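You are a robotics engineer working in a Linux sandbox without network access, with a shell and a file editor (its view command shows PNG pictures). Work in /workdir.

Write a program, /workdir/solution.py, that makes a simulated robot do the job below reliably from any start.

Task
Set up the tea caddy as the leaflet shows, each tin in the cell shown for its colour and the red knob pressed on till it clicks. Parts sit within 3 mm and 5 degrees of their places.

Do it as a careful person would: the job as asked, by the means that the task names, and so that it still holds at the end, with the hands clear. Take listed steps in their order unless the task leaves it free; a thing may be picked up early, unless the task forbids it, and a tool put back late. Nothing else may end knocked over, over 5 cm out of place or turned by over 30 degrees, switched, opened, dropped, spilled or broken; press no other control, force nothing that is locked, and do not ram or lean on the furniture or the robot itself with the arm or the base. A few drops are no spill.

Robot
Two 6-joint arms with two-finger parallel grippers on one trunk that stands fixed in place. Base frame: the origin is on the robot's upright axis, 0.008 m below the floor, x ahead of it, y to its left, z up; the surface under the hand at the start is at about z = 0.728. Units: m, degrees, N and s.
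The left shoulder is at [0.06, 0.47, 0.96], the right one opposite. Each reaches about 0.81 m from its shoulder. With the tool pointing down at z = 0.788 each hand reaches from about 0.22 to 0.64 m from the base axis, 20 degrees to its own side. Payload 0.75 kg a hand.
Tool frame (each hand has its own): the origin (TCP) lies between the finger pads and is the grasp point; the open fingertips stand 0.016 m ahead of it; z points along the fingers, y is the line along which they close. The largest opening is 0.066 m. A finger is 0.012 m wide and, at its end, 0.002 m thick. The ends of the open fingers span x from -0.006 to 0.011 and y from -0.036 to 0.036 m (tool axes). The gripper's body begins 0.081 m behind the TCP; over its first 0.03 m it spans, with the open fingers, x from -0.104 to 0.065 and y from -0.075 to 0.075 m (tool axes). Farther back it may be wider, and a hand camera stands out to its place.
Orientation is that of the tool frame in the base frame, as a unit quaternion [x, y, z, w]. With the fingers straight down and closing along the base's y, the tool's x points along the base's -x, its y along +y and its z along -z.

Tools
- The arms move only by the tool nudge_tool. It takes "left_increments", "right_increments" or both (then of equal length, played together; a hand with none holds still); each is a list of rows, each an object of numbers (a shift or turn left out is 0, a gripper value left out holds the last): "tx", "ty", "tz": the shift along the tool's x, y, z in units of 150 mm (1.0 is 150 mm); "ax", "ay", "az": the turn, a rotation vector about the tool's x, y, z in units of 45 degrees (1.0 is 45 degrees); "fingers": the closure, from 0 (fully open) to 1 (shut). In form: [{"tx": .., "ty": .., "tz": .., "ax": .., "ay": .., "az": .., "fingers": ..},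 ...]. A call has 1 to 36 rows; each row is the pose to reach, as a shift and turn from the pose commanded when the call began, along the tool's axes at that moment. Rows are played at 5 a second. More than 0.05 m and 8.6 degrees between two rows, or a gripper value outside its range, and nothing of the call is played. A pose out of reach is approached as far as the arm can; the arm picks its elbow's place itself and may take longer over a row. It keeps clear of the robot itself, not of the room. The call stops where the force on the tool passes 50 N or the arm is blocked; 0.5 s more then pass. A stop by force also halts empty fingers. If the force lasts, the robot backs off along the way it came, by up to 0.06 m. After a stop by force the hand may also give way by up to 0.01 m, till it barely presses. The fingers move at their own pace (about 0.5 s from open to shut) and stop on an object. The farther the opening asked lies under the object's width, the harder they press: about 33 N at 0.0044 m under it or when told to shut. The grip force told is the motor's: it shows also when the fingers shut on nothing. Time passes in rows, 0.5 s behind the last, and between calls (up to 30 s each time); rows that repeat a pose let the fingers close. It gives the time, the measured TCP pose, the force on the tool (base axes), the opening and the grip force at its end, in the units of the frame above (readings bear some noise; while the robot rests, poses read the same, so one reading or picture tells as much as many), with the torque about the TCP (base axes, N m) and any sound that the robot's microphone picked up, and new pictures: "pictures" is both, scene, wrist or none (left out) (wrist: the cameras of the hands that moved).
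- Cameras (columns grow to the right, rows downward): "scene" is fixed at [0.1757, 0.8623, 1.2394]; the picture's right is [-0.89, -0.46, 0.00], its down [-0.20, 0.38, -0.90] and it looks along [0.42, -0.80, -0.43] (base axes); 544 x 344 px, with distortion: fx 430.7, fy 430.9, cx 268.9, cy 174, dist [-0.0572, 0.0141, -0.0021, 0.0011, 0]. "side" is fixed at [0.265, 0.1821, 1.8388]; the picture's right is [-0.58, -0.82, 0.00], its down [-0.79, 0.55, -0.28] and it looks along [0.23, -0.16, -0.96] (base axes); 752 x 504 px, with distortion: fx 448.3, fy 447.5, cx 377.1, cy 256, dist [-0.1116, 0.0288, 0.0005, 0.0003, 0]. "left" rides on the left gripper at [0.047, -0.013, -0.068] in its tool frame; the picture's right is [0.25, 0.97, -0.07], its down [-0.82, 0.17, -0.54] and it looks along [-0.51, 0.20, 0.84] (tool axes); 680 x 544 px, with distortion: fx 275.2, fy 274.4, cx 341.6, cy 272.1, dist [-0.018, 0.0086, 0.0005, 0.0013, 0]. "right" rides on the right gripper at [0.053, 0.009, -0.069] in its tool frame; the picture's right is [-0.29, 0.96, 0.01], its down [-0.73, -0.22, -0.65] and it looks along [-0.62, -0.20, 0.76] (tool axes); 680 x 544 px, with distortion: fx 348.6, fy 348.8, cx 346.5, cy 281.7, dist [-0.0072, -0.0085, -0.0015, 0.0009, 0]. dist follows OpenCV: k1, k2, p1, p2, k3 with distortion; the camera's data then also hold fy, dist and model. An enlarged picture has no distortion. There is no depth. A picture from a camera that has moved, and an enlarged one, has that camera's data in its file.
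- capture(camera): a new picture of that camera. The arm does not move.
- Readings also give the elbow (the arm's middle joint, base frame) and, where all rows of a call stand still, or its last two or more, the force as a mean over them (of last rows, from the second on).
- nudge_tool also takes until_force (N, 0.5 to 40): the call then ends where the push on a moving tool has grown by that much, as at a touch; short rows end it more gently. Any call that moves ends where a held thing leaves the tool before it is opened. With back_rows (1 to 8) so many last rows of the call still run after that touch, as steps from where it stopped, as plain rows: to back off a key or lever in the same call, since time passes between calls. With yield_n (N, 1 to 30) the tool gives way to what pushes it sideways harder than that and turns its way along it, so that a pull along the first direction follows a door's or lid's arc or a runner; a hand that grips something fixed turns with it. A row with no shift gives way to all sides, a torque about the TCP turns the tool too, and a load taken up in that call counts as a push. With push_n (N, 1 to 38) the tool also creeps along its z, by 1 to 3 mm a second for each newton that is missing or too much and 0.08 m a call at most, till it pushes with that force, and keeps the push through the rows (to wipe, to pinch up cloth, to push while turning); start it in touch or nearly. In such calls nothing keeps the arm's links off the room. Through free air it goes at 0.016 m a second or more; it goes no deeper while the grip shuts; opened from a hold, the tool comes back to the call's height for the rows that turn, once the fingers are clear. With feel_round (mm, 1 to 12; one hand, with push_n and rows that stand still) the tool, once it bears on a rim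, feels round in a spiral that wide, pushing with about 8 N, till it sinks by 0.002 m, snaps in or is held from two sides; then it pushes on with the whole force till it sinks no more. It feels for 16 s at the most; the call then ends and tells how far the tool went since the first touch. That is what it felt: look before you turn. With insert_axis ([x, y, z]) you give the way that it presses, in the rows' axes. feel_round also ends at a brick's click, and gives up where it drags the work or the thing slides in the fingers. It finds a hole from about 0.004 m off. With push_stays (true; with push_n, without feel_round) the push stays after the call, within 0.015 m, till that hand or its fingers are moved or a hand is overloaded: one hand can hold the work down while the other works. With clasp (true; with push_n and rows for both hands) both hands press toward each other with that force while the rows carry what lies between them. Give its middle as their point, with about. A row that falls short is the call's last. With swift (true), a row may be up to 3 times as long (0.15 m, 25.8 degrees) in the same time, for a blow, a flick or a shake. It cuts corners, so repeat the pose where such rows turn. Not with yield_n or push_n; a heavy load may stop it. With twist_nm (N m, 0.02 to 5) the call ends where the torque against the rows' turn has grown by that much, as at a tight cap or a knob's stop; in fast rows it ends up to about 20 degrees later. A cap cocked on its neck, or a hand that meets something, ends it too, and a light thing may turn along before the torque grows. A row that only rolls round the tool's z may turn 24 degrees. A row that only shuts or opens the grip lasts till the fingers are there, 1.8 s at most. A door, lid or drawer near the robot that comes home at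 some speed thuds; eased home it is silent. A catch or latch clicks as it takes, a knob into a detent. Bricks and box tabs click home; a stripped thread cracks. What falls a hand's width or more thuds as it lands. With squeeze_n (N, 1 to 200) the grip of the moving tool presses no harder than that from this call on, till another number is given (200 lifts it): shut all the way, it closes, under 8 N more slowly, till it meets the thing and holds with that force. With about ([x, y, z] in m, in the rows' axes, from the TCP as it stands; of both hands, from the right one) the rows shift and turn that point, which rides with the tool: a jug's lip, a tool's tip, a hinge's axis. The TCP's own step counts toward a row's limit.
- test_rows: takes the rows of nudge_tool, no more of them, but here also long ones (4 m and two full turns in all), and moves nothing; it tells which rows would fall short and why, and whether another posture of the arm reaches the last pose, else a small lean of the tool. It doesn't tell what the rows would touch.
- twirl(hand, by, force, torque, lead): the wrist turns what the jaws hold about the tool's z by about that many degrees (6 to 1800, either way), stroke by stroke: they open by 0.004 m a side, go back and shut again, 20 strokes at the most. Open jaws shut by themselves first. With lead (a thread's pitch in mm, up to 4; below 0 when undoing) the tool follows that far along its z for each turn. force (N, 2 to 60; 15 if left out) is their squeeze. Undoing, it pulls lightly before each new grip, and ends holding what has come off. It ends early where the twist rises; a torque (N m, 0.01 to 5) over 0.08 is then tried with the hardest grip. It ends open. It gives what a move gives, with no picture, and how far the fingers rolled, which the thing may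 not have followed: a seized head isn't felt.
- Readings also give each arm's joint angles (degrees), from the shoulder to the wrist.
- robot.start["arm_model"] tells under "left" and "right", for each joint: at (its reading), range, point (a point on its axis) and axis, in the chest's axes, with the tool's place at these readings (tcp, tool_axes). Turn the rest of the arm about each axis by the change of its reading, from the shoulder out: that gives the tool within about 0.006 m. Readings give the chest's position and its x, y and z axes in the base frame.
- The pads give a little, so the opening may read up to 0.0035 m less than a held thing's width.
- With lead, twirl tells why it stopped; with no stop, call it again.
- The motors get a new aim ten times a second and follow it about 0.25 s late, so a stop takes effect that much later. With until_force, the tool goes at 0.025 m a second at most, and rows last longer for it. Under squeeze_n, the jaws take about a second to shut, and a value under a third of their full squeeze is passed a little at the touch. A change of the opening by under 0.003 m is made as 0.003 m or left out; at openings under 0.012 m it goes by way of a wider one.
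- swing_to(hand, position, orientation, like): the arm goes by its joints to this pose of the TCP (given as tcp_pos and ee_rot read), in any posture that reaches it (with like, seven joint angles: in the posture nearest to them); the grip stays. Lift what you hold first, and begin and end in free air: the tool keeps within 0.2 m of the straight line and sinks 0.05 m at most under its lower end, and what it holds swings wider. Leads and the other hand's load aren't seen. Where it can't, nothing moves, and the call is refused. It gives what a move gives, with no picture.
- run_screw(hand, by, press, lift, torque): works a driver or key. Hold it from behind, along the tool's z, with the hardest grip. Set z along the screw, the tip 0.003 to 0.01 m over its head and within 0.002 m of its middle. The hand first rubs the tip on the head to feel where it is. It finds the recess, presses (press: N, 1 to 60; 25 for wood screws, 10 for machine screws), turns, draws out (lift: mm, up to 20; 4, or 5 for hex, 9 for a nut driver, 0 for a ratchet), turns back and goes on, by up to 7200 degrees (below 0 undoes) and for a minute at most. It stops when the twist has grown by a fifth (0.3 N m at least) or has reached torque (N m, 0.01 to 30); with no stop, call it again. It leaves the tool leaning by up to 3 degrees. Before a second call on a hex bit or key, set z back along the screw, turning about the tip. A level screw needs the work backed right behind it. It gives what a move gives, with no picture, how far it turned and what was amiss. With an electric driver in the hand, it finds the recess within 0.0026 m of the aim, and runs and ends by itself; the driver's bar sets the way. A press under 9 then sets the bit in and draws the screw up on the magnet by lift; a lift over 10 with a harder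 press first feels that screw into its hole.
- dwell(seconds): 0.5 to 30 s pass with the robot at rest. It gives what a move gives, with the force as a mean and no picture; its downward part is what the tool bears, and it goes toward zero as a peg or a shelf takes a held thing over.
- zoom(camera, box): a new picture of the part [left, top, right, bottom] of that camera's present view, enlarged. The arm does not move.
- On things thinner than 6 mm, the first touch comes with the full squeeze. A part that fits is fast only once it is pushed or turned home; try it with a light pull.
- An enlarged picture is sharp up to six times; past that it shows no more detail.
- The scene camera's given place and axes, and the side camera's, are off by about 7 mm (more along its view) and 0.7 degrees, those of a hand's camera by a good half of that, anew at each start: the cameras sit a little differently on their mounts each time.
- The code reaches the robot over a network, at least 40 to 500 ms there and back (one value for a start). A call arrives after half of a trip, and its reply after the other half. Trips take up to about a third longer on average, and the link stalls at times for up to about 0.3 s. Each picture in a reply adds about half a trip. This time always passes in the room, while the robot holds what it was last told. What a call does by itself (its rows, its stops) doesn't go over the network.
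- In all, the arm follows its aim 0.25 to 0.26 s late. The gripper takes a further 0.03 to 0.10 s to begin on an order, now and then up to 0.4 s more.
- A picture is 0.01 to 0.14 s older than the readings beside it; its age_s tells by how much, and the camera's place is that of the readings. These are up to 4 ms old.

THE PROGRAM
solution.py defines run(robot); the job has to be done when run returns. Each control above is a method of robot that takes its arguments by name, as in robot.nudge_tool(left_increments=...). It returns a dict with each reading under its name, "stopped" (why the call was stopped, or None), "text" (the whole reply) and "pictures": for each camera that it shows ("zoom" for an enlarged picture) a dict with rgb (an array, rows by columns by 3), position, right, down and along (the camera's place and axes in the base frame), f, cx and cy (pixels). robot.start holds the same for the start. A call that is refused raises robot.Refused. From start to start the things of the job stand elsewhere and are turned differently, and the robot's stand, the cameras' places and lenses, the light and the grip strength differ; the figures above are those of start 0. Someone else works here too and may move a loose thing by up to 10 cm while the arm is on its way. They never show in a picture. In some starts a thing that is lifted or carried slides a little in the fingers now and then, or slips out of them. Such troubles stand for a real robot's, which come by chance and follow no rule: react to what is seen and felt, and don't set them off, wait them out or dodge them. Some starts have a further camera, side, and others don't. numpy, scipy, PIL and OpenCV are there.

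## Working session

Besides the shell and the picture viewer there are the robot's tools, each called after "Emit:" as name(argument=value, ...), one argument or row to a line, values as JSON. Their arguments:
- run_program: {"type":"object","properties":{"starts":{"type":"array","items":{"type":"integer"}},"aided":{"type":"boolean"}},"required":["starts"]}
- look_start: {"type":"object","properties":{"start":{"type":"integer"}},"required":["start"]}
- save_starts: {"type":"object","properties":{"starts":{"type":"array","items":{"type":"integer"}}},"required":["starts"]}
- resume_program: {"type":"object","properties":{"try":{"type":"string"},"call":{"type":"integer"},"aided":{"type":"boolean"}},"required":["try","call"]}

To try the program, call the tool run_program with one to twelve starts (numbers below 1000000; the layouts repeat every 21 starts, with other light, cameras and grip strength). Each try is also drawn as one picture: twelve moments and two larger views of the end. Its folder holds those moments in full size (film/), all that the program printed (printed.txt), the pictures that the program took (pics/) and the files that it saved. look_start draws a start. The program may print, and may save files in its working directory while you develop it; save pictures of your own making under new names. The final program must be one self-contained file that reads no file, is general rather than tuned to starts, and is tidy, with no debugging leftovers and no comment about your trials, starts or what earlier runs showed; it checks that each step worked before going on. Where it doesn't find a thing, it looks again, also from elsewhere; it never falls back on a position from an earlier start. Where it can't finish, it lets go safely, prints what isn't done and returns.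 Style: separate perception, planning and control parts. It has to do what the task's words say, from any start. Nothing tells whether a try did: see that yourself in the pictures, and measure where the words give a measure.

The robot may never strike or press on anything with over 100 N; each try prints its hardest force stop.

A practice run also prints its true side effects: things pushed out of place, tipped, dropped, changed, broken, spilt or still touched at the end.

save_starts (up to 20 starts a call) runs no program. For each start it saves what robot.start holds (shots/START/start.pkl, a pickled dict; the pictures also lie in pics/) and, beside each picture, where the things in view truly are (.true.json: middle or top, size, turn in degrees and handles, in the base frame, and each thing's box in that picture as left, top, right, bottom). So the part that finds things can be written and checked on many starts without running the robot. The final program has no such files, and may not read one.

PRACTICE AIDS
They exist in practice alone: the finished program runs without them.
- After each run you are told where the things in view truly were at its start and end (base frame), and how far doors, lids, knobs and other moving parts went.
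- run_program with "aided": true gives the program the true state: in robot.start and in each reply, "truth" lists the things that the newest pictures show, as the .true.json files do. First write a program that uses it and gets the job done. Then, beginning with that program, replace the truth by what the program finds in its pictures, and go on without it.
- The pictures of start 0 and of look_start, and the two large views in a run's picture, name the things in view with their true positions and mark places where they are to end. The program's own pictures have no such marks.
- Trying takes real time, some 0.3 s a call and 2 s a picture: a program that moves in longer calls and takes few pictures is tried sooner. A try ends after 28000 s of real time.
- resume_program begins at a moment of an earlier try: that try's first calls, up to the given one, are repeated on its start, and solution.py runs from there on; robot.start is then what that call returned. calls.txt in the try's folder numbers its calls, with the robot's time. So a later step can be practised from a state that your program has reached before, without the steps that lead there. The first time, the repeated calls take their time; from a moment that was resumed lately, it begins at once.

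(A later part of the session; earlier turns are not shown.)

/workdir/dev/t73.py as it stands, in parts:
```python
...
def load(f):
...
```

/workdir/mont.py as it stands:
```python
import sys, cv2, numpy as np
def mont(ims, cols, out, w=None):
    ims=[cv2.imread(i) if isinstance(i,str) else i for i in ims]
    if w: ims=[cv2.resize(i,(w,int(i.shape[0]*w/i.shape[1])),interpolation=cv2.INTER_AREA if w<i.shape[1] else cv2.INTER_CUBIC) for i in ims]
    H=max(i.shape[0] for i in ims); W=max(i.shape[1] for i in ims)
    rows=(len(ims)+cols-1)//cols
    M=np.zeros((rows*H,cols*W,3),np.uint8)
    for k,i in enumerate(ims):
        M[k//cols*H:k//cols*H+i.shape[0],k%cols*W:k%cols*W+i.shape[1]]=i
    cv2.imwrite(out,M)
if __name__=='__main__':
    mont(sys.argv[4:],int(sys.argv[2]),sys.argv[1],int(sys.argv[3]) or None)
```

View /workdir/v/a.png

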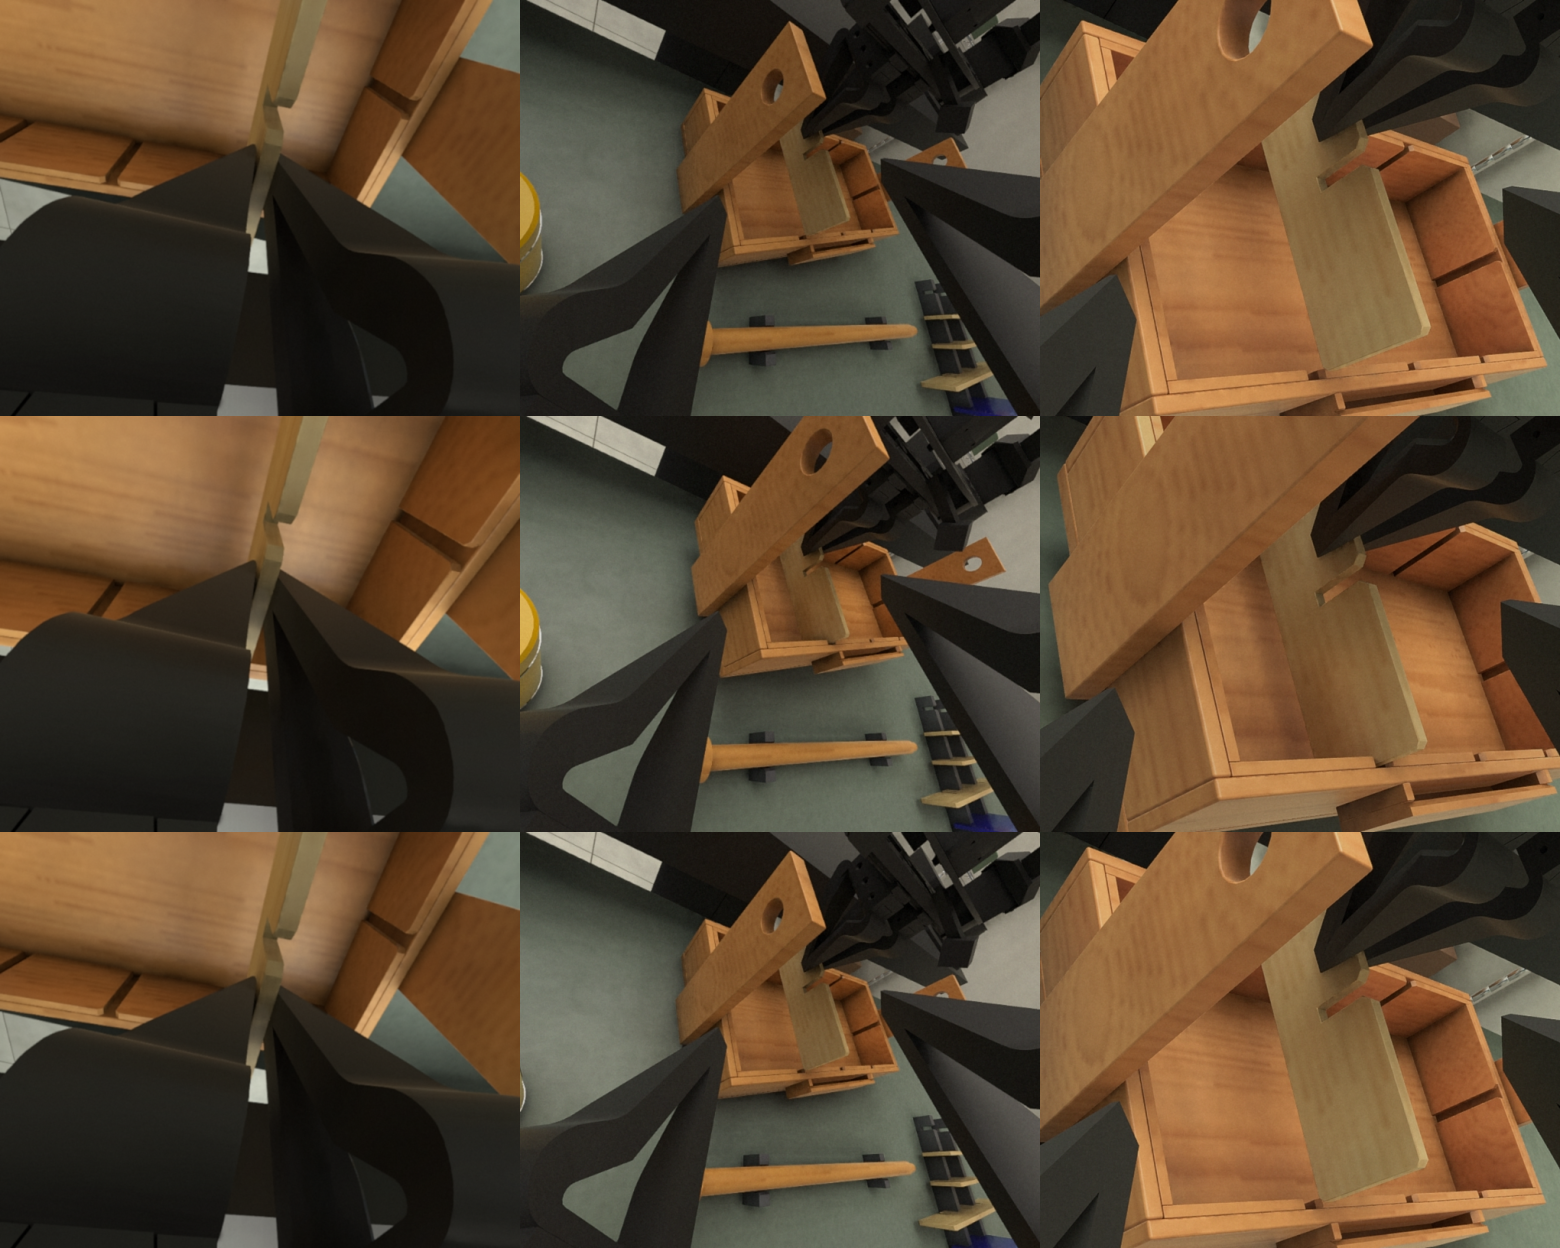

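```bash
cd /workdir && cat src/j_skills.py
```

```text
# =============================================================================
# Skills: looking, taking and leaving, each checked as it goes
# =============================================================================

# How far things may be off from where they are thought to be.
STANDING = spreads((3, 3, 1), (0.3, 0.3, 1))
STANDING_ROUND = spreads((3, 3, 1), (0.3, 0.3, 0))
LYING_ROUND = spreads(3, (1, 1, 0))
FLAT = spreads((3, 0.5, 3), (0.4, 1.5, 0.3))
TUMBLED = spreads(2.5, 1.5)
SLOTTED = spreads((2.5, 1.5, 1.5), (1.5, 0.5, 1))
IN_HAND = spreads((2, 0.4, 2), (1.2, 2.5, 1))
SEATED = spreads((0.8, 0.6, 2.5), (0.5, 1.5, 0.4))
IN_CELL = spreads((2, 2, 0.5), (0.2, 0.2, 0))
THREADED = spreads((0.4, 0.4, 3), (0.08, 0.08, 0))
PUSHED = spreads((2, 2, 0.2), (0.02, 0.02, 0.8))


def resting_spread(part):
    if isinstance(part.shape, Turned):
        return STANDING_ROUND if part.upright else LYING_ROUND
    if abs(part.T[2, 2]) < 0.9:
        return FLAT if abs(part.T[2, 1]) > 0.998 and part.parent is None else TUMBLED
    return STANDING if part.parent is None else SLOTTED


class Skills:
    def __init__(self, robot):
        self.rig, self.world = Rig(robot), World()
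        self.left, self.right = self.arms = self.rig.arms
        self.eyes = Eyes(robot, self.world, self.arms)
        self.planner = Planner(self.world, self.arms)

    # ---- moving about ----

    def move_by(self, arm, way):
        self.rig.follow({arm: arm.line(shift(way) @ arm.tool.T, 8 * MM)})

    def withdraw(self, arm):
        """Leave the work by the way that the hand came in."""
        if arm.exit:
            (direction, point), arm.exit = arm.exit, None
            distance = (point - arm.tool.p) @ direction
            while distance > 3 * MM and arm.chain.strain(shift(distance * direction) @ arm.tool.T) > 1.2:
                distance -= 5 * MM
            if distance > 3 * MM:
                self.move_by(arm, distance * direction)

    def back_off(self, arm, distance):
        arm.exit = -arm.tool.T[:3, 2], apply(arm.tool.T, -distance * Z)
        self.withdraw(arm)

    def part_hands(self):
        """The robot refuses to move arms that are too close to each other, except apart."""
        for arm in (arm for arm in self.arms if not arm.held):
            for way in self.planner.ways_apart(arm)[:3]:
                with contextlib.suppress(Stopped):
                    self.move_by(arm, way)
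                    return

    def travel(self, arm, goal, width=None, make_way=True):
        self.withdraw(arm)
        path, other = self.planner.route(arm, goal, width), self.rig.other(arm)
        crowded = self.planner.other_arm(arm).gap(self.planner.ghost(arm, goal, width).outer, 35 * MM) < 30 * MM
        if (path is None or crowded) and make_way and not other.held:
            self.retire(other, make_way=False)
            path = self.planner.route(arm, goal, width)
        if path is None and width and width < arm.width - 3 * MM:
            self.rig.grip({arm: width})
            path = self.planner.route(arm, goal, width)
        if path is None:
            raise Trouble(f"no free way for the {arm.name} hand")
        arm.trim = pose()
        self.rig.follow({arm: path}, None if width is None else {arm: width})

    def hover(self, arm, T, way_out, width=None):
        """Travel to where the straight way in to the tool pose T begins."""
        self.travel(arm, shift(way_out) @ T, width)
        arm.exit = unit(way_out), T[:3, 3] + way_out

    def look_from(self, arm, eye, target, roll=0, width=OPENING, make_way=True):
        """Aim the camera at a spot on the table; places are those for the left arm, mirrored for the right."""
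        mirror = np.array([1, arm.chain.side, 1])
        T = self.planner.gaze(arm.chain, mirror * eye, mirror * (*target, self.world.table), roll * arm.chain.side)
        self.travel(arm, T, width, make_way)

    def retire(self, arm, make_way=True):
        self.look_from(arm, (0.30, 0.36, 1.13), (0.42, 0.25), 0, None, make_way)

    def stand_back(self, arm):
        """Take the hand out of the way if that can be done; one that holds the rod in a post has to stay."""
        if not self.threading(arm):
            with contextlib.suppress(Trouble):
                self.retire(arm)

    # ---- keeping track of things ----

    def watch(self, arm, points, distance=0.24, elevation=35, crowd=(), ignore=(), along=None, away_from=()):
        """Put the arm's camera where it sees the points, and not near any of the places away_from."""
        poses = (T for T in self.planner.viewpoints(arm, points, distance, elevation, crowd, ignore, along)
                 if all(norm((T @ arm.chain.mount)[:3, 3] - eye) > 0.13 for eye in away_from))
        for T in itertools.islice(poses, 12):
            if self.planner.route(arm, T, OPENING) is not None:
                self.travel(arm, T, OPENING)
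                return True
        return False

    def review(self, suspect, unseen):
        """Look at all that is near a thing's last place from several sides, and search for what has gone."""
        world, views = self.world, []
        spot = np.array([*suspect.middle[:2], world.table])
        points = spot + corners((-0.05, -0.05, 0.09), (0.05, 0.05, 0.12))
        free = sorted((arm for arm in self.arms if not arm.held), key=lambda arm: norm(arm.chain.shoulder - spot))
        for reach, least, arm in zip((0.17, 0.3, 0.5), (FAIRLY, FAIRLY, FAINTLY), itertools.cycle(free)):
            self.stand_back(self.rig.other(arm))
            for _ in range(3):
                if self.watch(arm, points, 0.3, 58, self.rig.other(arm).bodies,
                              away_from=[view.camera.p for view in views]):
                    views.append(self.eyes.shot(arm).view)
            near = [b for b in world.known
                    if b.parent is None and b is not world.rest and b.distance(spot[None])[0] < reach]
            for body in self.eyes.gone(views, near, update=True):
                world.lose(body)
            if (suspect.parent or unseen and suspect in world.small) and not world.missing:
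                world.lose(suspect)
            if views and world.missing:
                find_lost(Search(views, world, spot, (reach, reach)), world, least)
            if views and not world.missing:
                return
        if world.missing:
            raise Unseen(world.missing[0])

    def threading(self, arm):
        return arm.held is self.world.rod and self.world.rod_to_go is not None

    def holder_of(self, part):
        return next((arm for arm in self.arms if part and arm.held is part), None)

    def hand_for(self, part):
        return self.holder_of(part) or min(self.arms, key=lambda arm: norm(part.middle - arm.chain.shoulder))

    def in_hand(self, arm):
        return spread_about(arm.held, arm.tool.T @ shift(PINCH), IN_HAND)

    def track_held(self, arm, views, others, optional=(), looseness=1.0):
        """Update the held part's pose in the hand, and the poses of the other bodies."""
        def track(optional):
            return self.eyes.track(views, {**others, part: looseness * self.in_hand(arm)}, optional)

        part, before = arm.held, arm.held.local
        try:
            track(set(optional) - {part})
            doubtful = part not in optional and (part.shape is ROD or self.planner.variety)
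        except Unseen as trouble:
            if trouble.body is not part:
                raise
            doubtful = True
        if doubtful:
            self.eyes.find_in_hand(arm, views, self.in_hand(arm))
            track(optional)
        swivel = norm(difference(before, part.local)[3:])
        if swivel > 10 * DEG:
            raise Trouble(f"the {part.name} has swivelled in the fingers")
        if part.shape in (TIN, KNOB) and swivel < 4.5 * DEG:   # pictures tell their tilt only roughly
            top = part.shape.vertices[:, 2].max() * part.scale * Z
            part.local = shift(apply(part.local, top) - apply(before, top)) @ before

    def check_hold(self, arm):
        """The fingers' opening tells whether the part is between them."""
        part = arm.held
        if not arm.grips(thickness_of(part, inverse(part.local))):
            arm.held = None
            self.world.lose(part)
            raise Unseen(part)

    # ---- taking and leaving parts ----

    def size_up(self, arm, part, spread):
        """Look at a part from close by, and at its neighbours; return how far it is from where it was."""
        small, rack, before = self.world.small, self.world.rack, part.middle
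        doubtful = part in small and (part.shape is KNOB or not part.upright)
        views = self.eyes.views(arm, part.outside(part.shape.vertices) if doubtful else None)
        if doubtful and self.eyes.lies_otherwise(views, part):
            raise Trouble(f"the {part.name} lies another way round")
        self.eyes.track(views, {part: spread})
        near = [b for b in small if b is not part and norm(b.p - part.p) < 0.2]
        for body in self.eyes.gone(views[:1], near + [rack] * (part.parent is rack and not self.planner.variety)):
            raise Unseen(body)
        return norm(part.middle - before)

    def reach_for(self, arm, part, grip, station, spread):
        """Bring the open fingers round the part, once it has been seen at rest."""
        def goal(share):
            return shift(share * station.way_out) @ grasp_pose(part, grip)

        self.hover(arm, goal(0), station.way_out, station.width)
        for _ in range(5):
            moved = self.size_up(arm, part, spread)
            self.rig.settle(arm, goal(1), 3 * MM)
            if moved < 6 * MM:
                break
        for share in (35 * MM / norm(station.way_out), 0) if norm(station.way_out) > 60 * MM else (0,):
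            self.rig.settle(arm, goal(share), 2 * MM)
            self.eyes.track(self.eyes.views(arm), {part: 0.4 * spread}, least=0.2)
        self.rig.settle(arm, goal(0), 1.2 * MM)

    def take(self, arm, part, grip):
        self.rig.grip({arm: 0})
        if not arm.grips(thickness_of(part, grip)):
            self.let_go(arm, min(arm.width + 8 * MM, OPENING))
            raise Unseen(part)
        off = difference(pose(), inverse(arm.tool.T) @ part.T @ grip) * (1, 0, 1, 0, 1, 0)
        part.put(arm.tool.T @ twist(off) @ inverse(grip), arm.tool)
        arm.held, arm.taken = part, part.local

    def let_go(self, arm, width, onto=None):
        if arm.held:
            arm.held.put(arm.held.T, onto)
        arm.held = None
        self.rig.grip({arm: width})
        self.rig.reset_aim(arm, arm.aim)

    def take_over(self, taker, grip, station):
        """Take the part out of the other hand, which then backs off."""
        giver = self.rig.other(taker)
        self.reach_for(taker, giver.held, grip, station, self.in_hand(giver))
        self.take(taker, giver.held, grip)
        giver.held = taker.exit = None
        self.let_go(giver, min(giver.width + 20 * MM, OPENING))
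        self.back_off(giver, 45 * MM)

    def pick(self, move):
        arm, part = move.arm, move.part
        if arm.held is not part:
            part.put(move.poses[0], part.parent)
            self.reach_for(arm, part, move.grip, move.source, resting_spread(part))
            self.take(arm, part, move.grip)

    def fetch(self, move):
        """Take the part, unless it is in the hand, and hold it where its way in begins."""
        arm = move.arm
        self.pick(move)
        self.withdraw(arm)
        self.check_hold(arm)
        self.hover(arm, move.poses[-1] @ inverse(move.part.local), move.target.way_out)
        self.check_hold(arm)

    def park(self, move):
        """Put a tin or the knob on a free spot."""
        arm, part = move.arm, move.part
        self.fetch(move)
        self.track_held(arm, self.eyes.views(arm), {}, [part])
        goal = move.poses[-1] @ inverse(part.local)
        self.rig.settle(arm, shift(14 * MM * Z) @ goal, 3 * MM)
        self.rig.feed(arm, shift(-2 * MM * Z) @ goal, -Z, force=2.0)
        self.rig.relax(arm)
        self.let_go(arm, move.target.width)
        part.put(shift((part.p - move.poses[-1][:3, 3]) * (1, 1, 0)) @ move.poses[-1])
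        self.withdraw(arm)
        self.eyes.track(self.eyes.views(arm), {part: resting_spread(part)})

    def slide(self, move):
        """Draw the rack, the caddy or the rod over the table."""
        arm, body, goal = move.arm, move.part, move.poses[-1]
        start, middle = body.T, body.middle
        self.pick(move)
        try:
            self.rig.play({arm: arm.aims_for(arm.line(goal @ inverse(body.local), 3 * MM))})
        finally:
            self.rig.relax(arm)
            self.let_go(arm, move.target.width)
            body.put(pose(turn(Z * yaw_of(body.T @ inverse(start))), (*body.middle[:2], middle[2]))
                     @ shift(-middle) @ start)
        self.withdraw(arm)
        self.eyes.track(self.eyes.views(arm), {body: 2 * resting_spread(body)})

    def carry(self, caddy, way, grips):
        """Both hands take the caddy by its posts."""
        rig, table = self.rig, self.world.table
        for arm, (grip, station, _) in grips.items():
            self.reach_for(arm, caddy, grip, station, STANDING)
        rig.grip({arm: 0 for arm in self.arms})
        holds = {arm: inverse(caddy.T) @ arm.tool.T for arm in self.arms}

        def held():
            return [arm for arm, (_, _, thickness) in grips.items() if arm.grips(thickness)]

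        try:
            for leg in (way[:1], way[:1], way[1:6], way[6:]):
                if len(held()) < 2:
                    raise Unseen(caddy)
                poses = [T for A, B in zip([caddy.T, *leg], leg) for T in steps_between(A, B, 14 * MM)]
                rig.follow({arm: [arm.chain.readings_for(T @ hold @ inverse(arm.trim)) for T in poses]
                            for arm, hold in holds.items()})
                caddy.put(leg[-1])
        finally:
            with contextlib.suppress(Trouble):
                rig.set_down({arm: table + holds[arm][2, 3] for arm in held()})
            spot = np.mean([(arm.tool.T @ inverse(hold))[:2, 3] for arm, hold in holds.items()], axis=0)
            caddy.put(pose(turn(Z * yaw_of(caddy.T)), (*spot, table)))
            for arm, (_, station, _) in grips.items():
                arm.forget_leads()
                rig.relax(arm)
                self.let_go(arm, station.width)
            for arm in self.arms:
                self.back_off(arm, 55 * MM)
        self.eyes.track(self.eyes.views(self.left) + self.eyes.views(self.right), {caddy: STANDING})
```

```bash
cd /workdir && cat src/i_control.py src/g_tracking.py
```

```text
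# =============================================================================
# Control: moving soft joints that have friction
# =============================================================================

FRICTION = np.array([0.24, 0.6, 0.36, 0.12, 0.04, 0.25]) * DEG   # how far a joint trails its aim
DROOP = np.array([0, 2.3, 1.7, 0, 0, 0]) * DEG                   # per metre of the weight's lever
FINEST = np.array([0.05, 0.07, 0.1, 0.1, 0, 0.15]) * DEG         # smaller corrections are left out
STIFFNESS = np.array([43, 265, 227, 78, 37, 10.4])                # N m per radian
LEARNING = np.array([0.5, 0.6, 0.5, 0.3, 0.2, 0.3])
MOST_ROWS = 36


class Stopped(Trouble):
    """The robot ended a move early."""


def row_between(A, B):
    step = difference(A, B) / np.repeat([0.15, 45 * DEG], 3)
    return dict(zip(("tx", "ty", "tz", "ax", "ay", "az"), map(float, step)))


class Arm(Limb):
    """A limb with its motors' aim, and the leads of that aim at which each joint starts to move."""

    def __init__(self, name, start):
        chain = Chain(name, start)
        super().__init__(chain, chain.read(start), start[name + "_gripper_width"])
        self.name, self.held, self.taken, self.exit = name, None, None, None
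        self.aim, self.heading = self.neutral(self.q), np.zeros(6)
        self.forget_leads()

    def forget_leads(self):
        self.leads = {sign: sign * FRICTION for sign in (-1, 1)}

    def grips(self, thickness):
        return max(thickness - 5 * MM, 1.2 * MM) < self.width < thickness + 4 * MM

    def neutral(self, q):
        return q - DROOP * self.chain.levers(q)

    def slack_aim(self):
        return self.neutral(self.q) + (self.leads[1] + self.leads[-1]) / 2

    def pressing_aim(self, force, point=PINCH, q=None):
        """The aim at which the tool, with the joints at q, presses with this force."""
        q = self.q if q is None else q
        bend = self.chain.jacobian(q + self.chain.error(q), point)[:3].T @ force / STIFFNESS
        slack = (self.leads[1] - self.leads[-1]) / 2
        return self.neutral(q) + self.leads[-1] + slack + bend + np.clip(2 * bend, -slack, slack)

    def adopt_trim(self):
        self.trim = inverse(self.chain.forward(self.q + self.chain.error(self.q))) @ self.tool.local

    def line(self, goal, step=6 * MM):
        """Joint readings along the straight way to the goal."""
        poses = [T @ inverse(self.trim) for T in steps_between(self.tool.T, goal, step)]
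        if self.chain.strain(poses[-1]) > 1.25:
            raise Trouble(f"the {self.name} hand can't reach its place")
        return [self.chain.readings_for(T) for T in poses]

    def aims_for(self, path):
        """The motors' aims that draw the joints along a path of readings; the first takes up the slack."""
        aims, aim, resting = [], self.aim, self.q
        self.heading = np.zeros(6)
        for q in path:
            moves = np.abs(q - resting) > FINEST
            lead = np.where(q > resting, self.leads[1], self.leads[-1])
            if not aims:
                aims.append(np.where(moves & ((q > resting) != (aim > self.neutral(resting) + lead)),
                                     self.neutral(resting) + lead, aim))
            self.heading = np.where(moves, np.sign(q - resting), self.heading)
            aim, resting = np.where(moves, self.neutral(q) + lead, aim), np.where(moves, q, resting)
            aims.append(aim)
        return aims

    def in_rows(self, aims):
        """The aims, with more between them where a step is too long for one row."""
        rows = []
        for a, b in zip([self.aim, *aims], aims):
            step = difference(self.chain.forward(a), self.chain.forward(b))
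            rows += list(np.linspace(a, b, int(max(norm(step[:3]) / 0.046, norm(step[3:]) / (8 * DEG))) + 2)[1:])
        return rows

    def learn(self):
        """After a move through free air, correct the leads by those that the joints needed."""
        expected = np.where(self.heading > 0, self.leads[1], self.leads[-1])
        surprise = np.clip(self.aim - self.neutral(self.q) - expected, -DEG, DEG) * np.abs(self.heading) * LEARNING
        for sign in (-1, 1):
            self.leads[sign] = self.leads[sign] + surprise * np.where(self.heading == sign, 1, [0.4] * 3 + [1] * 3)
        width = np.clip(self.leads[1] - self.leads[-1], FRICTION, 3.5 * FRICTION)
        middle = np.clip((self.leads[1] + self.leads[-1]) / 2, -2 * DEG, 2 * DEG)
        self.leads = {sign: middle + sign * width / 2 for sign in (-1, 1)}


class Rig:
    """Both arms, and all the calls that move them."""

    def __init__(self, robot):
        self.robot, self.reply, self.clicks = robot, robot.start, 0
        self.arms = self.left, self.right = [Arm(name, robot.start) for name in ("left", "right")]

    def other(self, arm):
        return self.right if arm is self.left else self.left

    def bears(self, arm):
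        """Whether the hand or its load rests on something."""
        return self.reply[arm.name + "_force"][2] > 7

    def _call(self, control, **arguments):
        try:
            self.reply = reply = control(**arguments)
        except self.robot.Refused as refusal:
            raise Stopped(str(refusal)) from refusal
        self.clicks += any(sound in reply["text"] for sound in ("snap", "click"))
        for arm in self.arms:
            arm.q, arm.width = arm.chain.read(reply), reply[arm.name + "_gripper_width"]
            arm.place()

    def reset_aim(self, arm, aim=None):
        """Give the arm an absolute aim, so that later rows count from a known pose."""
        aim = arm.slack_aim() if aim is None else aim
        T = arm.chain.forward(aim)
        try:
            self._call(self.robot.swing_to, hand=arm.name, position=T[:3, 3].tolist(),
                       orientation=Rotation.from_matrix(T[:3, :3]).as_quat().tolist(),
                       like=list(map(float, self.reply[arm.name + "_joint angles"])))
            arm.aim = aim
        except Stopped:
            arm.aim = arm.q   # where the robot leaves it after a stop or a release

    def play(self, aims, widths=None):
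        """Send each arm's aims as rows, with the fingers' opening where one is given."""
        aims = {arm: arm.in_rows(path) for arm, path in aims.items()}
        count = max(map(len, aims.values()))
        for first in range(0, count, MOST_ROWS):
            rows, ends = {}, {}
            for arm, path in aims.items():
                part = [path[min(k, len(path) - 1)] for k in range(first, min(first + MOST_ROWS, count))]
                grip = {"fingers": float(np.clip(1 - widths[arm] / OPENING, 0, 1))} if arm in (widths or {}) else {}
                origin, ends[arm] = arm.chain.forward(arm.aim), part[-1]
                rows[arm.name + "_increments"] = [{**row_between(origin, arm.chain.forward(q)), **grip} for q in part]
            self._call(self.robot.nudge_tool, **rows)
            for arm, aim in ends.items():
                arm.aim = aim
            why = self.reply["stopped"] or ("out of reach" in self.reply["text"] and "a pose was out of reach")
            if why:
                for arm in self.arms:
                    self.reset_aim(arm)
                raise Stopped(why)

    def follow(self, paths, widths=None):
        """Move through free air along paths of joint readings."""
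        self.play({arm: arm.aims_for(path) for arm, path in paths.items()}, widths)
        for arm in paths:
            if not self.bears(arm):
                arm.learn()

    def settle(self, arm, goal, within=1.2 * MM, points=PINCH, step=6 * MM, tries=6):
        """Go straight to the goal, and correct until the given points of the tool are there or it touches down."""
        for done in range(tries):
            miss = np.linalg.norm(apply(goal, points) - apply(arm.tool.T, points), axis=-1).max()
            touching = done and self.bears(arm)
            if (done >= 2 or touching) and miss > 9 * MM:
                arm.forget_leads()
                self.reset_aim(arm)
                raise Stopped(f"something is in the {arm.name} hand's way")
            if touching:
                return self.relax(arm)
            if miss < within and norm(difference(goal, arm.tool.T)[3:]) < 0.8 * DEG:
                return
            self.follow({arm: arm.line(goal, step)})

    def feed(self, arm, goal, way, point=PINCH, force=3.0, stride=12 * MM):
        """Advance along `way` to the goal in growing steps, pressing with the force (N) on whatever blocks.

        Returns the distance that is left.
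        """
        def miss():
            return apply(goal, point) - apply(arm.tool.T, point)

        step, stalls, aside = 4 * MM, 0, np.zeros(3)
        while miss() @ way > MM and stalls < 2:
            before = miss() @ way
            aimed = max(before - step, 0)
            self.play({arm: arm.aims_for(arm.line(shift(aside - aimed * way) @ goal, 5 * MM))})
            left = miss() @ way
            if left - aimed < min(2.5 * MM, max(0.6 * (before - aimed), MM)):
                step, stalls = min(1.5 * step, stride), 0
                aside = np.clip(aside + 0.35 * (miss() - left * way), -2 * MM, 2 * MM)
            else:
                self.play({arm: [arm.pressing_aim(force * (1 + stalls / 2) * way, point)] * 2})
                step, stalls = 3 * MM, stalls + 1 + (aimed == 0) if before - miss() @ way < 1.5 * MM else 0
        return miss() @ way

    def set_down(self, heights):
        """Lower each hand to its height, or until its load comes to rest on something."""
        goals = {arm: pose(arm.tool.T[:3, :3], (*arm.tool.p[:2], height)) for arm, height in heights.items()}
        fall = max((arm.tool.p[2] - height for arm, height in heights.items()), default=0)
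        for rise in np.arange(-2 * MM, fall - 4 * MM, 9 * MM)[::-1]:
            goals = {arm: goal for arm, goal in goals.items() if not self.bears(arm)}
            if goals:
                self.follow({arm: arm.line(shift(rise * Z) @ goal, 4 * MM) for arm, goal in goals.items()})

    def grip(self, widths):
        self.play({arm: [arm.aim] * 2 for arm in widths}, widths)

    def relax(self, *arms):
        """Stop pressing: bring the aim back to where the joints stand."""
        self.ease({arm: arm.slack_aim() for arm in arms})

    def ease(self, aims):
        rows = int(max(np.abs(aim - arm.aim).max() for arm, aim in aims.items()) / DEG) + 2
        self.play({arm: list(np.linspace(arm.aim, aim, rows + 1)[1:]) for arm, aim in aims.items()})


# =============================================================================
# Perception: following things that are known, held or have slipped
# =============================================================================

class Unseen(Trouble):
    """A thing isn't where it was thought to be."""

    def __init__(self, body):
        super().__init__(f"the {body.name} isn't where it was expected")
        self.body = body


class Eyes:
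    """Takes pictures with the hand cameras and keeps the world's poses up to date."""

    def __init__(self, robot, world, arms):
        self.robot, self.world, self.arms = robot, world, arms

    def _other(self, arm):
        return self.arms[arm is self.arms[0]]

    def shot(self, arm):
        return Shot(self.robot.capture(camera=arm.name)["pictures"][arm.name], arm, self._other(arm))

    def views(self, arm, focus=None):
        """The arm's present view, and an enlargement around the focus points if that shows more."""
        masks = arm.fingers + self._other(arm).bodies
        views = [View(self.robot.capture(camera=arm.name)["pictures"][arm.name], arm.camera, masks)]
        if focus is not None:
            pixels, size = views[0].project(focus), views[0].size
            half = size / 2 * max(np.max((np.ptp(pixels, axis=0) + 50) / size), 0.25)
            if half[0] < 0.33 * size[0] and views[0].holds(pixels).any():
                middle = np.clip((pixels.min(0) + pixels.max(0)) / 2, half, size - half)
                box = [int(v) for v in np.r_[middle - half, middle + half]]
                views.append(View(self.robot.zoom(camera=arm.name, box=box)["pictures"]["zoom"], arm.camera, masks))
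        return views

    def fit(self, views, loose, rounds=(1.0, 0.5, 0.2, 0.06)):
        """Fit the loose bodies with the dividers that stand in them, and trim the poses of the hands that look."""
        bodies = [*loose,
                  *(b for b in self.world.known if b.shape in (SHORT, LONG) and b.parent in loose and b not in loose)]
        looking = [arm for arm in self.arms if any(view.camera is arm.camera for view in views)]
        hands = {arm.tool: spreads(1.0, 0.3) for arm in looking}
        return Fit(list(itertools.product(views, bodies)), [*self.world.known, self.world.trunk],
                   {**loose, **hands}, rounds)

    def track(self, views, loose, optional=(), least=0.4):
        """Update the loose bodies from the views; all but the optional ones have to show."""
        def trial(wider):
            fit = self.fit(views, {body: wider * spread for body, spread in loose.items()})
            fit.undo()
            return fit, np.array([fit.confidence(body) for body in needed] + [1])

        needed, expected = [body for body in loose if body not in optional], {body: body.local for body in loose}
        best, shares = trial(1)
        if shares.min() <= 0.7:
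            fit, wide = trial(3)
            better = shares.min() < least or wide.sum() > shares.sum() + 0.1 or fit.evidence() > 1.15 * best.evidence()
            if better and wide.min() >= least:
                best, shares = fit, wide
        if shares.min() < least:
            raise Unseen(needed[shares.argmin()])
        best.redo()
        for arm in self.arms:
            arm.adopt_trim()
        for body, local in expected.items():
            vertices = body.shape.vertices
            if body.parent and np.abs(apply(local, vertices) - apply(body.local, vertices)).max() > 2 * MM:
                self.prefer(views, body, local, 0.25 * loose[body])

    def evidence_for(self, views, part, local, spread, rounds=(1, 0.4)):
        """How well the part fits the views from this pose on, and the pose that it ends in."""
        before, part.local = part.local, local
        fit = Fit([(view, part) for view in views], [*self.world.known, self.world.trunk], {part: spread(part)}, rounds)
        found, part.local = part.local, before
        return fit.evidence(), found

    def prefer(self, views, part, local, spread):
        """A wide search may end on a neighbouring edge; take this other pose if it fits the views better."""
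        options = [self.evidence_for(views, part, start, lambda _: spread) for start in (part.local, local)]
        part.local = max(options, key=lambda option: option[0])[1]

    def lies_otherwise(self, views, part):
        """Try all the ways in which a tin or the knob can rest where it is; tell whether another one fits better."""
        def weigh(T, spread):
            evidence, T = self.evidence_for(views, part, T, lambda b: spread_about(b, shift(b.middle), spread),
                                            (1, 0.5, 0.15))
            return evidence * plausibility(views, self.world, part, T), T

        spot = shift((*part.middle[:2], self.world.table))
        ([standing], spread), (lying, lying_spread) = stances_of(part)
        options = [weigh(spot @ T, spread) for T in (standing, part.flipped(standing))]
        most, best = max(options + [weigh(spot @ T, lying_spread) for T in lying], key=lambda option: option[0])
        otherwise = best[:3, 2] @ part.T[:3, 2] < 0.95 and most > max(1.1 * weigh(part.T, spread)[0], FAIRLY)
        part.put(best if otherwise else part.T)
        return otherwise

    def gone(self, views, bodies, update=False):
        """Those of the bodies that these views should show, but don't."""
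        missing = []
        for body in bodies:
            middle = shift(body.middle)
            turns = (0.1, 0.1, 0) if body.shape in (TIN, KNOB) else (0.1, 0.1, 2)
            fit = Fit(list(itertools.product(views, self.world.group(body))), [*self.world.known, self.world.trunk],
                      {body: spread_about(body, middle, spreads((4, 4, 0.7), turns))})
            if sum(edges.proof.sum() for edges in fit.edges) > 14 and fit.support()[1] < 0.33:
                missing.append(body)
            if not update or body in missing:
                fit.undo()
        return missing

    def find_in_hand(self, arm, views, spread):
        """Search for a part that has slid or swivelled since it was taken; only a clearly better pose is adopted."""
        def trial(local, wider):
            part.local = local
            fit = self.fit(views, {part: wider * spread})
            found = part.local
            fit.undo()
            return fit, found

        part, before = arm.held, arm.held.local
        slips = [shift(PINCH - drop * MM * arm.tool.T[2, :3]) @ pose(turn(Y * angle * DEG)) @ shift(-PINCH) @ arm.taken
                 for angle in (*range(-60, 61, 12), -8, -4, 4, 8) for drop in (0, 8, 16)]
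        slips += [arm.taken @ shift(aside * MM * (Z if part.shape is ROD else X))
                  for aside in (-42, -28, -14, 14, 28, 42)]
        options = [(1.2 * trial(before, 1)[0].evidence(), before)]
        for fit, found in (trial(local, 2) for local in (before, *slips)):
            options.append((fit.evidence() * (fit.confidence(part) > 0.45), found))
        part.local = max(options, key=lambda option: option[0])[1]
```

```bash
cd /workdir && cat dev/peek.py dev/peek2.py; cat dev/hooks.py | head -60; sed -n 120,262p runs/054_start349/calls.txt | awk '{printf "%s:%s:%s ", $1,$2,substr($4,1,4)}'; python3 - <<'E'
import json,glob,numpy as np
for f in sorted(glob.glob('/workdir/runs/054_start349/pics/*.json')):
    n=f.split('/')[-1]
    if 100<int(n[:3])<280 and 'zoom' not in n:
        d=json.load(open(f)); print(n,np.round(np.array(d['position'])*1000,1),np.round(d['along'],3),np.round(d['right'],3))
E
```

```text
import numpy as np
def run(robot):
    print(robot.start["left_tcp_pos"], robot.start["left_ee_rot"], robot.start["left_force"], robot.start["left_gripper_width"])
    robot.capture(camera="left")
    for c in ("scene", "right", "side"):
        p = robot.capture(camera=c)["pictures"][c]
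        d = np.array([0.62, 0.39, 0.81]) - p["position"]; z = d @ p["along"]
        u, v = p["cx"] + p["f"] * (d @ p["right"]) / z, p["cy"] + p["f"] * (d @ p["down"]) / z
        r = p["f"] * 0.14 / z; H, W = p["rgb"].shape[:2]
        try: robot.zoom(camera=c, box=[int(max(u - 1.3*r, 0)), int(max(v - r, 0)), int(min(u + 1.3*r, W)), int(min(v + r, H))])
        except Exception as e: print(c, e)
import numpy as np
from scipy.spatial.transform import Rotation
def run(robot):
    R = Rotation.from_quat(robot.start["left_ee_rot"]).as_matrix()
    robot.swing_to(hand="right", position=[0.30, -0.2, 1.08], orientation=[0, 1, 0, 0])
    p = robot.capture(camera="scene")["pictures"]["scene"]
    d = np.array([0.58, 0.39, 0.82]) - p["position"]; z = d @ p["along"]
    u, v = p["cx"] + p["f"] * (d @ p["right"]) / z, p["cy"] + p["f"] * (d @ p["down"]) / z
    r = p["f"] * 0.12 / z
    for k in range(6):
        robot.zoom(camera="scene", box=[int(u - 1.2*r), int(v - r), int(u + 1.2*r), int(v + r)])
        rows = [dict(zip(("tx", "ty", "tz"), map(float, R[2] * s / 0.15))) for s in (0.008, 0.016)]
        a = robot.nudge_tool(left_increments=rows); print(a["left_force"], a["left_gripper_width"], end=" ")
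import sys,pickle,glob,time,traceback,functools
import sol; from truthy import *
sys.path.insert(0,'/workdir'); from mont import mont
np.set_printoptions(suppress=True,linewidth=200,precision=1)
_l=open('/workdir/dev/lib.py').read(); exec(_l[_l.index('def draw'):])
class G: forces=[]; n=0; t=0; log=None; truth=None; pics=True; dump=False; job=None
def log(*a): print(f'{G.n} {G.t:.0f}s',*a,file=G.log,flush=True)
def v(x): return '['+' '.join(f'{k:.1f}' for k in x)+']'
U=spreads(1,1)
class Proxy:
    def __init__(s,r): s.r=r; s.start=r.start; s.Refused=r.Refused
    def __getattr__(s,k):
        if k.startswith('__'): raise AttributeError(k)
        def f(**kw):
            G.n+=1; r=getattr(s.r,k)(**kw); G.t=r.get('time',G.t)
            if r.get('truth'): G.truth=r['truth']
            odd=[l for l in r.get('text','').split('\n') if l and not l.startswith(('left_','right_','time','chest','truth')) and 'allow a turn' not in l]
            if odd and k in('nudge_tool','swing_to','dwell'): log('!!',str(odd)[:300],r.get('left_tcp_pos'),r.get('right_tcp_pos'))
            return r
        return f
    def __reduce__(s): return (int,())
def wrapm(cls,name,after=None,before=None):
    f=getattr(cls,name)
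    @functools.wraps(f)
    def g(self,*a,**k):
        c=before(self,*a,**k) if before else None
        r=f(self,*a,**k)
        if after: after(self,r,c,*a,**k)
        return r
    setattr(cls,name,g)
def a_play(rig,r,c,aims,widths=None,**k):
    who=[f.name for f in traceback.extract_stack()[:-2] if f.name not in('g','follow')][-1]
    for a in aims: log('   .',who,a.name[0],len(aims[a]),v(a.tool.p/MM),'over',v((a.chain.forward(a.aim)-a.chain.forward(a.neutral(a.q)))[:3,3]/MM),'w',round(a.width/MM,1),'F',v(rig.reply[a.name+'_force']))
wrapm(Rig,'play',a_play)
def a_settle(rig,r,n,arm,goal,within=0,points=PINCH,*a,**k): log('  settle',G.n-n,v(np.reshape(apply(arm.tool.T,points)-apply(goal,points),(-1,3)).mean(0)/MM),v(difference(goal,arm.tool.T)[3:]/DEG))
wrapm(Rig,'settle',a_settle,lambda *a,**k:G.n)
def a_feed(rig,r,n,arm,goal,way,point=PINCH,*a,**k): log('  feed',G.n-n,v((apply(arm.tool.T,point)-apply(goal,point))/MM))
wrapm(Rig,'feed',a_feed,lambda *a,**k:G.n)
def a_fit(eyes,fit,c,views,loose,*a,**k):
    who=[f.name for f in traceback.extract_stack()[:-2] if f.name not in('g','track')][-1]
    log('  fit',who,*[f'| {f.name} {"%d %.2f"%fit.support(f) if f in loose else ""} {v(difference(s,f.local)/U)}' for f,s in zip(fit.frames,fit.starts)])
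    if G.dump or G.pics and min(fit.support(b)[1] for b in loose)<.4 and who!='find_in_hand': pickle.dump((views,list(loose),eyes.world),open(f'dump_{G.n:04d}.pkl','wb'))
    if G.pics: mont([draw(x,fit) for x in views],min(len(views),3),f'fit_{G.n:04d}.jpg')
wrapm(Eyes,'fit',a_fit)
def announce(name):
    def before(job,*a,**k): log(name.upper(),*[x.name for x in a if hasattr(x,'name')])
    wrapm(Job,name,None,before)
def checkpoint(job,step):
    pickle.dump((job,step,G.n),open(f'ck_{G.t:.1f}_{G.n}.pkl','wb')); log('CHECKPOINT',step)
def begin(robot):
    G.log=open('log.txt','w'); P=Proxy(robot); step=0
    if type(robot).__name__=='Mock': G.job=robot.job; G.job.rig.robot=P; G.n=0; return P,G.job,1
    if robot.start.get('time',1)>0:
        for f in sorted(glob.glob(f'/workdir/runs/*/ck_{robot.start["time"]:.1f}_*.pkl'))[::-1]:
            job,step,G.n=pickle.load(open(f,'rb'))
            if norm(np.subtract(job.rig.reply['left_tcp_pos'],robot.start['left_tcp_pos']))<.002: break
        [a.__dict__.setdefault('taken',None) for a in job.arms]; job.rig.robot=job.eyes.robot=P; job.world.trunk.shape=TRUNK
        for b in job.world.things:
            b.shape={'caddy':CADDY,'knob':KNOB,'rod':ROD,'card':CARD,'short divider':SHORT,'long divider':LONG,'rack':RACK,"rod's rest":REST}.get(b.name,TIN)
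    else: job=Job(P)
120:257.8:nudg 121:264.9:nudg 122:267.7:nudg 123:268.2:capt 124:271.4:nudg 125:271.8:capt 126:278.1:nudg 127:278.6:capt 128:287.0:nudg 129:295.3:nudg 130:295.9:capt 131:296.6:capt 132:297.4:zoom 133:299.8:nudg 134:300.4:capt 135:301.1:capt 136:301.9:zoom 137:303.9:nudg 138:305.5:nudg 139:306.9:nudg 140:308.5:nudg 141:309.9:nudg 142:311.4:nudg 143:312.7:nudg 144:314.3:nudg 145:316.0:nudg 146:317.5:nudg 147:318.9:nudg 148:320.3:nudg 149:321.7:nudg 150:323.2:nudg 151:325.2:nudg 152:325.7:capt 153:326.6:capt 154:327.4:zoom 155:329.3:nudg 156:330.7:nudg 157:332.1:nudg 158:333.8:nudg 159:335.4:nudg 160:337.2:nudg 161:338.7:nudg 162:340.1:nudg 163:341.5:nudg 164:342.9:nudg 165:344.3:nudg 166:346.7:nudg 167:348.3:nudg 168:349.8:nudg 169:350.3:capt 170:351.0:capt 171:351.8:zoom 172:354.0:nudg 173:361.1:nudg 174:364.5:nudg 175:365.9:nudg 176:370.0:nudg 177:370.6:capt 178:375.5:nudg 179:376.0:capt 180:379.1:nudg 181:379.6:capt 182:383.0:nudg 183:389.2:nudg 184:393.6:nudg 185:394.1:capt 186:394.8:capt 187:395.6:zoom 188:401.0:nudg 189:401.4:capt 190:402.2:capt 191:403.0:zoom 192:408.1:nudg 193:409.6:nudg 194:411.3:nudg 195:413.0:nudg 196:414.9:nudg 197:416.4:nudg 198:417.8:nudg 199:419.4:nudg 200:420.8:nudg 201:422.2:nudg 202:424.5:nudg 203:425.0:capt 204:425.7:capt 205:426.4:zoom 206:431.6:nudg 207:433.1:nudg 208:434.5:nudg 209:435.9:nudg 210:437.4:nudg 211:439.0:nudg 212:440.7:nudg 213:442.5:nudg 214:443.9:nudg 215:445.4:nudg 216:446.8:nudg 217:448.3:nudg 218:449.7:nudg 219:451.1:nudg 220:452.5:nudg 221:454.0:nudg 222:455.4:nudg 223:456.9:nudg 224:458.3:nudg 225:461.0:nudg 226:462.6:nudg 227:464.0:nudg 228:464.5:capt 229:465.3:capt 230:466.0:zoom 231:468.3:nudg 232:474.6:nudg 233:478.6:nudg 234:480.1:nudg 235:483.2:nudg 236:483.7:capt 237:487.4:nudg 238:488.0:capt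 239:491.2:nudg 240:491.8:capt 241:494.9:nudg 242:497.7:nudg 243:498.2:capt 244:504.1:nudg 245:504.7:capt 246:512.1:nudg 247:512.7:capt 248:517.6:nudg 249:522.3:nudg 250:523.0:capt 251:527.1:nudg 252:527.6:capt 253:532.5:nudg 254:533.1:capt 255:542.4:nudg 256:546.4:nudg 257:547.9:nudg 258:551.3:nudg 259:551.9:capt 260:555.7:nudg 261:556.3:capt 262:559.0:nudg 101_left.json [169.1 146.  917.4] [ 0.932  0.105 -0.346] [-0.17   0.972 -0.165]
102_right.json [ 241.  -113.6  969. ] [ 0.506 -0.156 -0.848] [ 0.278  0.96  -0.011]
105_left.json [464.  343.  872.5] [ 0.023 -0.579 -0.815] [ 0.999 -0.025  0.046]
107_left.json [464.  342.9 831.3] [ 0.024 -0.58  -0.815] [ 0.999 -0.021  0.044]
117_left.json [307.2 -36.5 901.8] [-0.544 -0.155 -0.824] [ 0.217 -0.975  0.04 ]
118_right.json [ 387.5 -211.3  915. ] [-0.266  0.683 -0.68 ] [0.25  0.73  0.636]
121_left.json [309.7 -34.6 884.6] [-0.544 -0.152 -0.825] [ 0.226 -0.974  0.031]
122_right.json [ 387.5 -211.3  915. ] [-0.266  0.683 -0.68 ] [0.25  0.73  0.636]
142_left.json [309.2 -32.7 883.1] [-0.544 -0.153 -0.825] [ 0.232 -0.972  0.027]
143_right.json [ 387.4 -211.1  915. ] [-0.266  0.683 -0.68 ] [0.249 0.73  0.636]
149_right.json [ 323.9 -130.7 1066.1] [ 0.07   0.491 -0.868] [-0.059  0.871  0.488]
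151_right.json [ 174.6  -76.2 1067.1] [ 0.543  0.33  -0.773] [-0.37   0.92   0.133]
153_right.json [ 446.9  -34.5 1069. ] [-0.557  0.058 -0.828] [ 0.83   0.036 -0.556]
157_left.json [308.5 -29.9 898.4] [-0.544 -0.143 -0.827] [ 0.205 -0.978  0.034]
158_right.json [ 384.2 -204.9  913.5] [-0.267  0.686 -0.677] [0.245 0.727 0.641]
161_left.json [307.9 -29.4 883.6] [-0.546 -0.141 -0.826] [ 0.204 -0.978  0.032]
162_right.json [ 384.2 -204.9  913.4] [-0.267  0.686 -0.677] [0.245 0.727 0.641]
181_left.json [308.2 -30.3 885.1] [-0.544 -0.144 -0.826] [ 0.21  -0.977  0.032]
182_right.json [ 384.2 -204.9  913.4] [-0.267  0.686 -0.677] [0.245 0.727 0.641]
199_left.json [306.7 -28.1 882.2] [-0.541 -0.144 -0.828] [ 0.209 -0.977  0.034]
200_right.json [ 384.2 -204.9  913.3] [-0.267  0.686 -0.677] [0.245 0.728 0.641]
208_right.json [ 172.3  -71.4 1067.7] [ 0.54   0.326 -0.776] [-0.38   0.917  0.122]
210_right.json [ 419.   -76.4 1068.5] [-0.352  0.224 -0.909] [ 0.695  0.713 -0.093]
212_right.json [ 261.6 -166.5 1132.5] [ 0.192  0.411 -0.891] [0.508 0.735 0.449]
217_left.json [296.4 -27.8 896.5] [-0.548 -0.122 -0.828] [ 0.164 -0.986  0.036]
218_right.json [ 231.4 -303.4  891.9] [ 0.339  0.844 -0.416] [-0.182  0.493  0.851]
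221_left.json [299.5 -27.3 885.5] [-0.543 -0.119 -0.832] [ 0.172 -0.985  0.029]
222_right.json [ 231.4 -303.4  891.9] [ 0.339  0.844 -0.416] [-0.182  0.493  0.851]
236_left.json [298.6 -27.6 885.3] [-0.544 -0.124 -0.83 ] [ 0.174 -0.984  0.033]
237_right.json [ 231.4 -303.5  891.9] [ 0.339  0.844 -0.416] [-0.182  0.493  0.851]
263_left.json [298.7 -30.2 883.8] [-0.546 -0.126 -0.828] [ 0.181 -0.983  0.03 ]
264_right.json [ 231.4 -303.5  891.8] [ 0.34   0.843 -0.416] [-0.182  0.493  0.851]
272_right.json [ 253.1 -165.8 1130.8] [ 0.255  0.494 -0.831] [-0.189  0.868  0.458]
274_right.json [ 366.7  -38.6 1096.9] [-0.189  0.101 -0.977] [ 0.614  0.788 -0.037]
276_right.json [ 192.2   -5.8 1091.2] [ 0.417  0.014 -0.909] [0.292 0.945 0.149]
279_right.json [ 132.1 -103.4 1031.6] [ 0.649  0.346 -0.678] [0.021 0.882 0.47 ]
```

```bash
cd /workdir && P=runs/054_start349/pics; python3 mont.py v/a.png 3 520 $P/199_left.png $P/200_right.png $P/201_zoom.png $P/236_left.png $P/237_right.png $P/238_zoom.png $P/263_left.png $P/264_right.png $P/265_zoom.png
```

```text
(no output)
```

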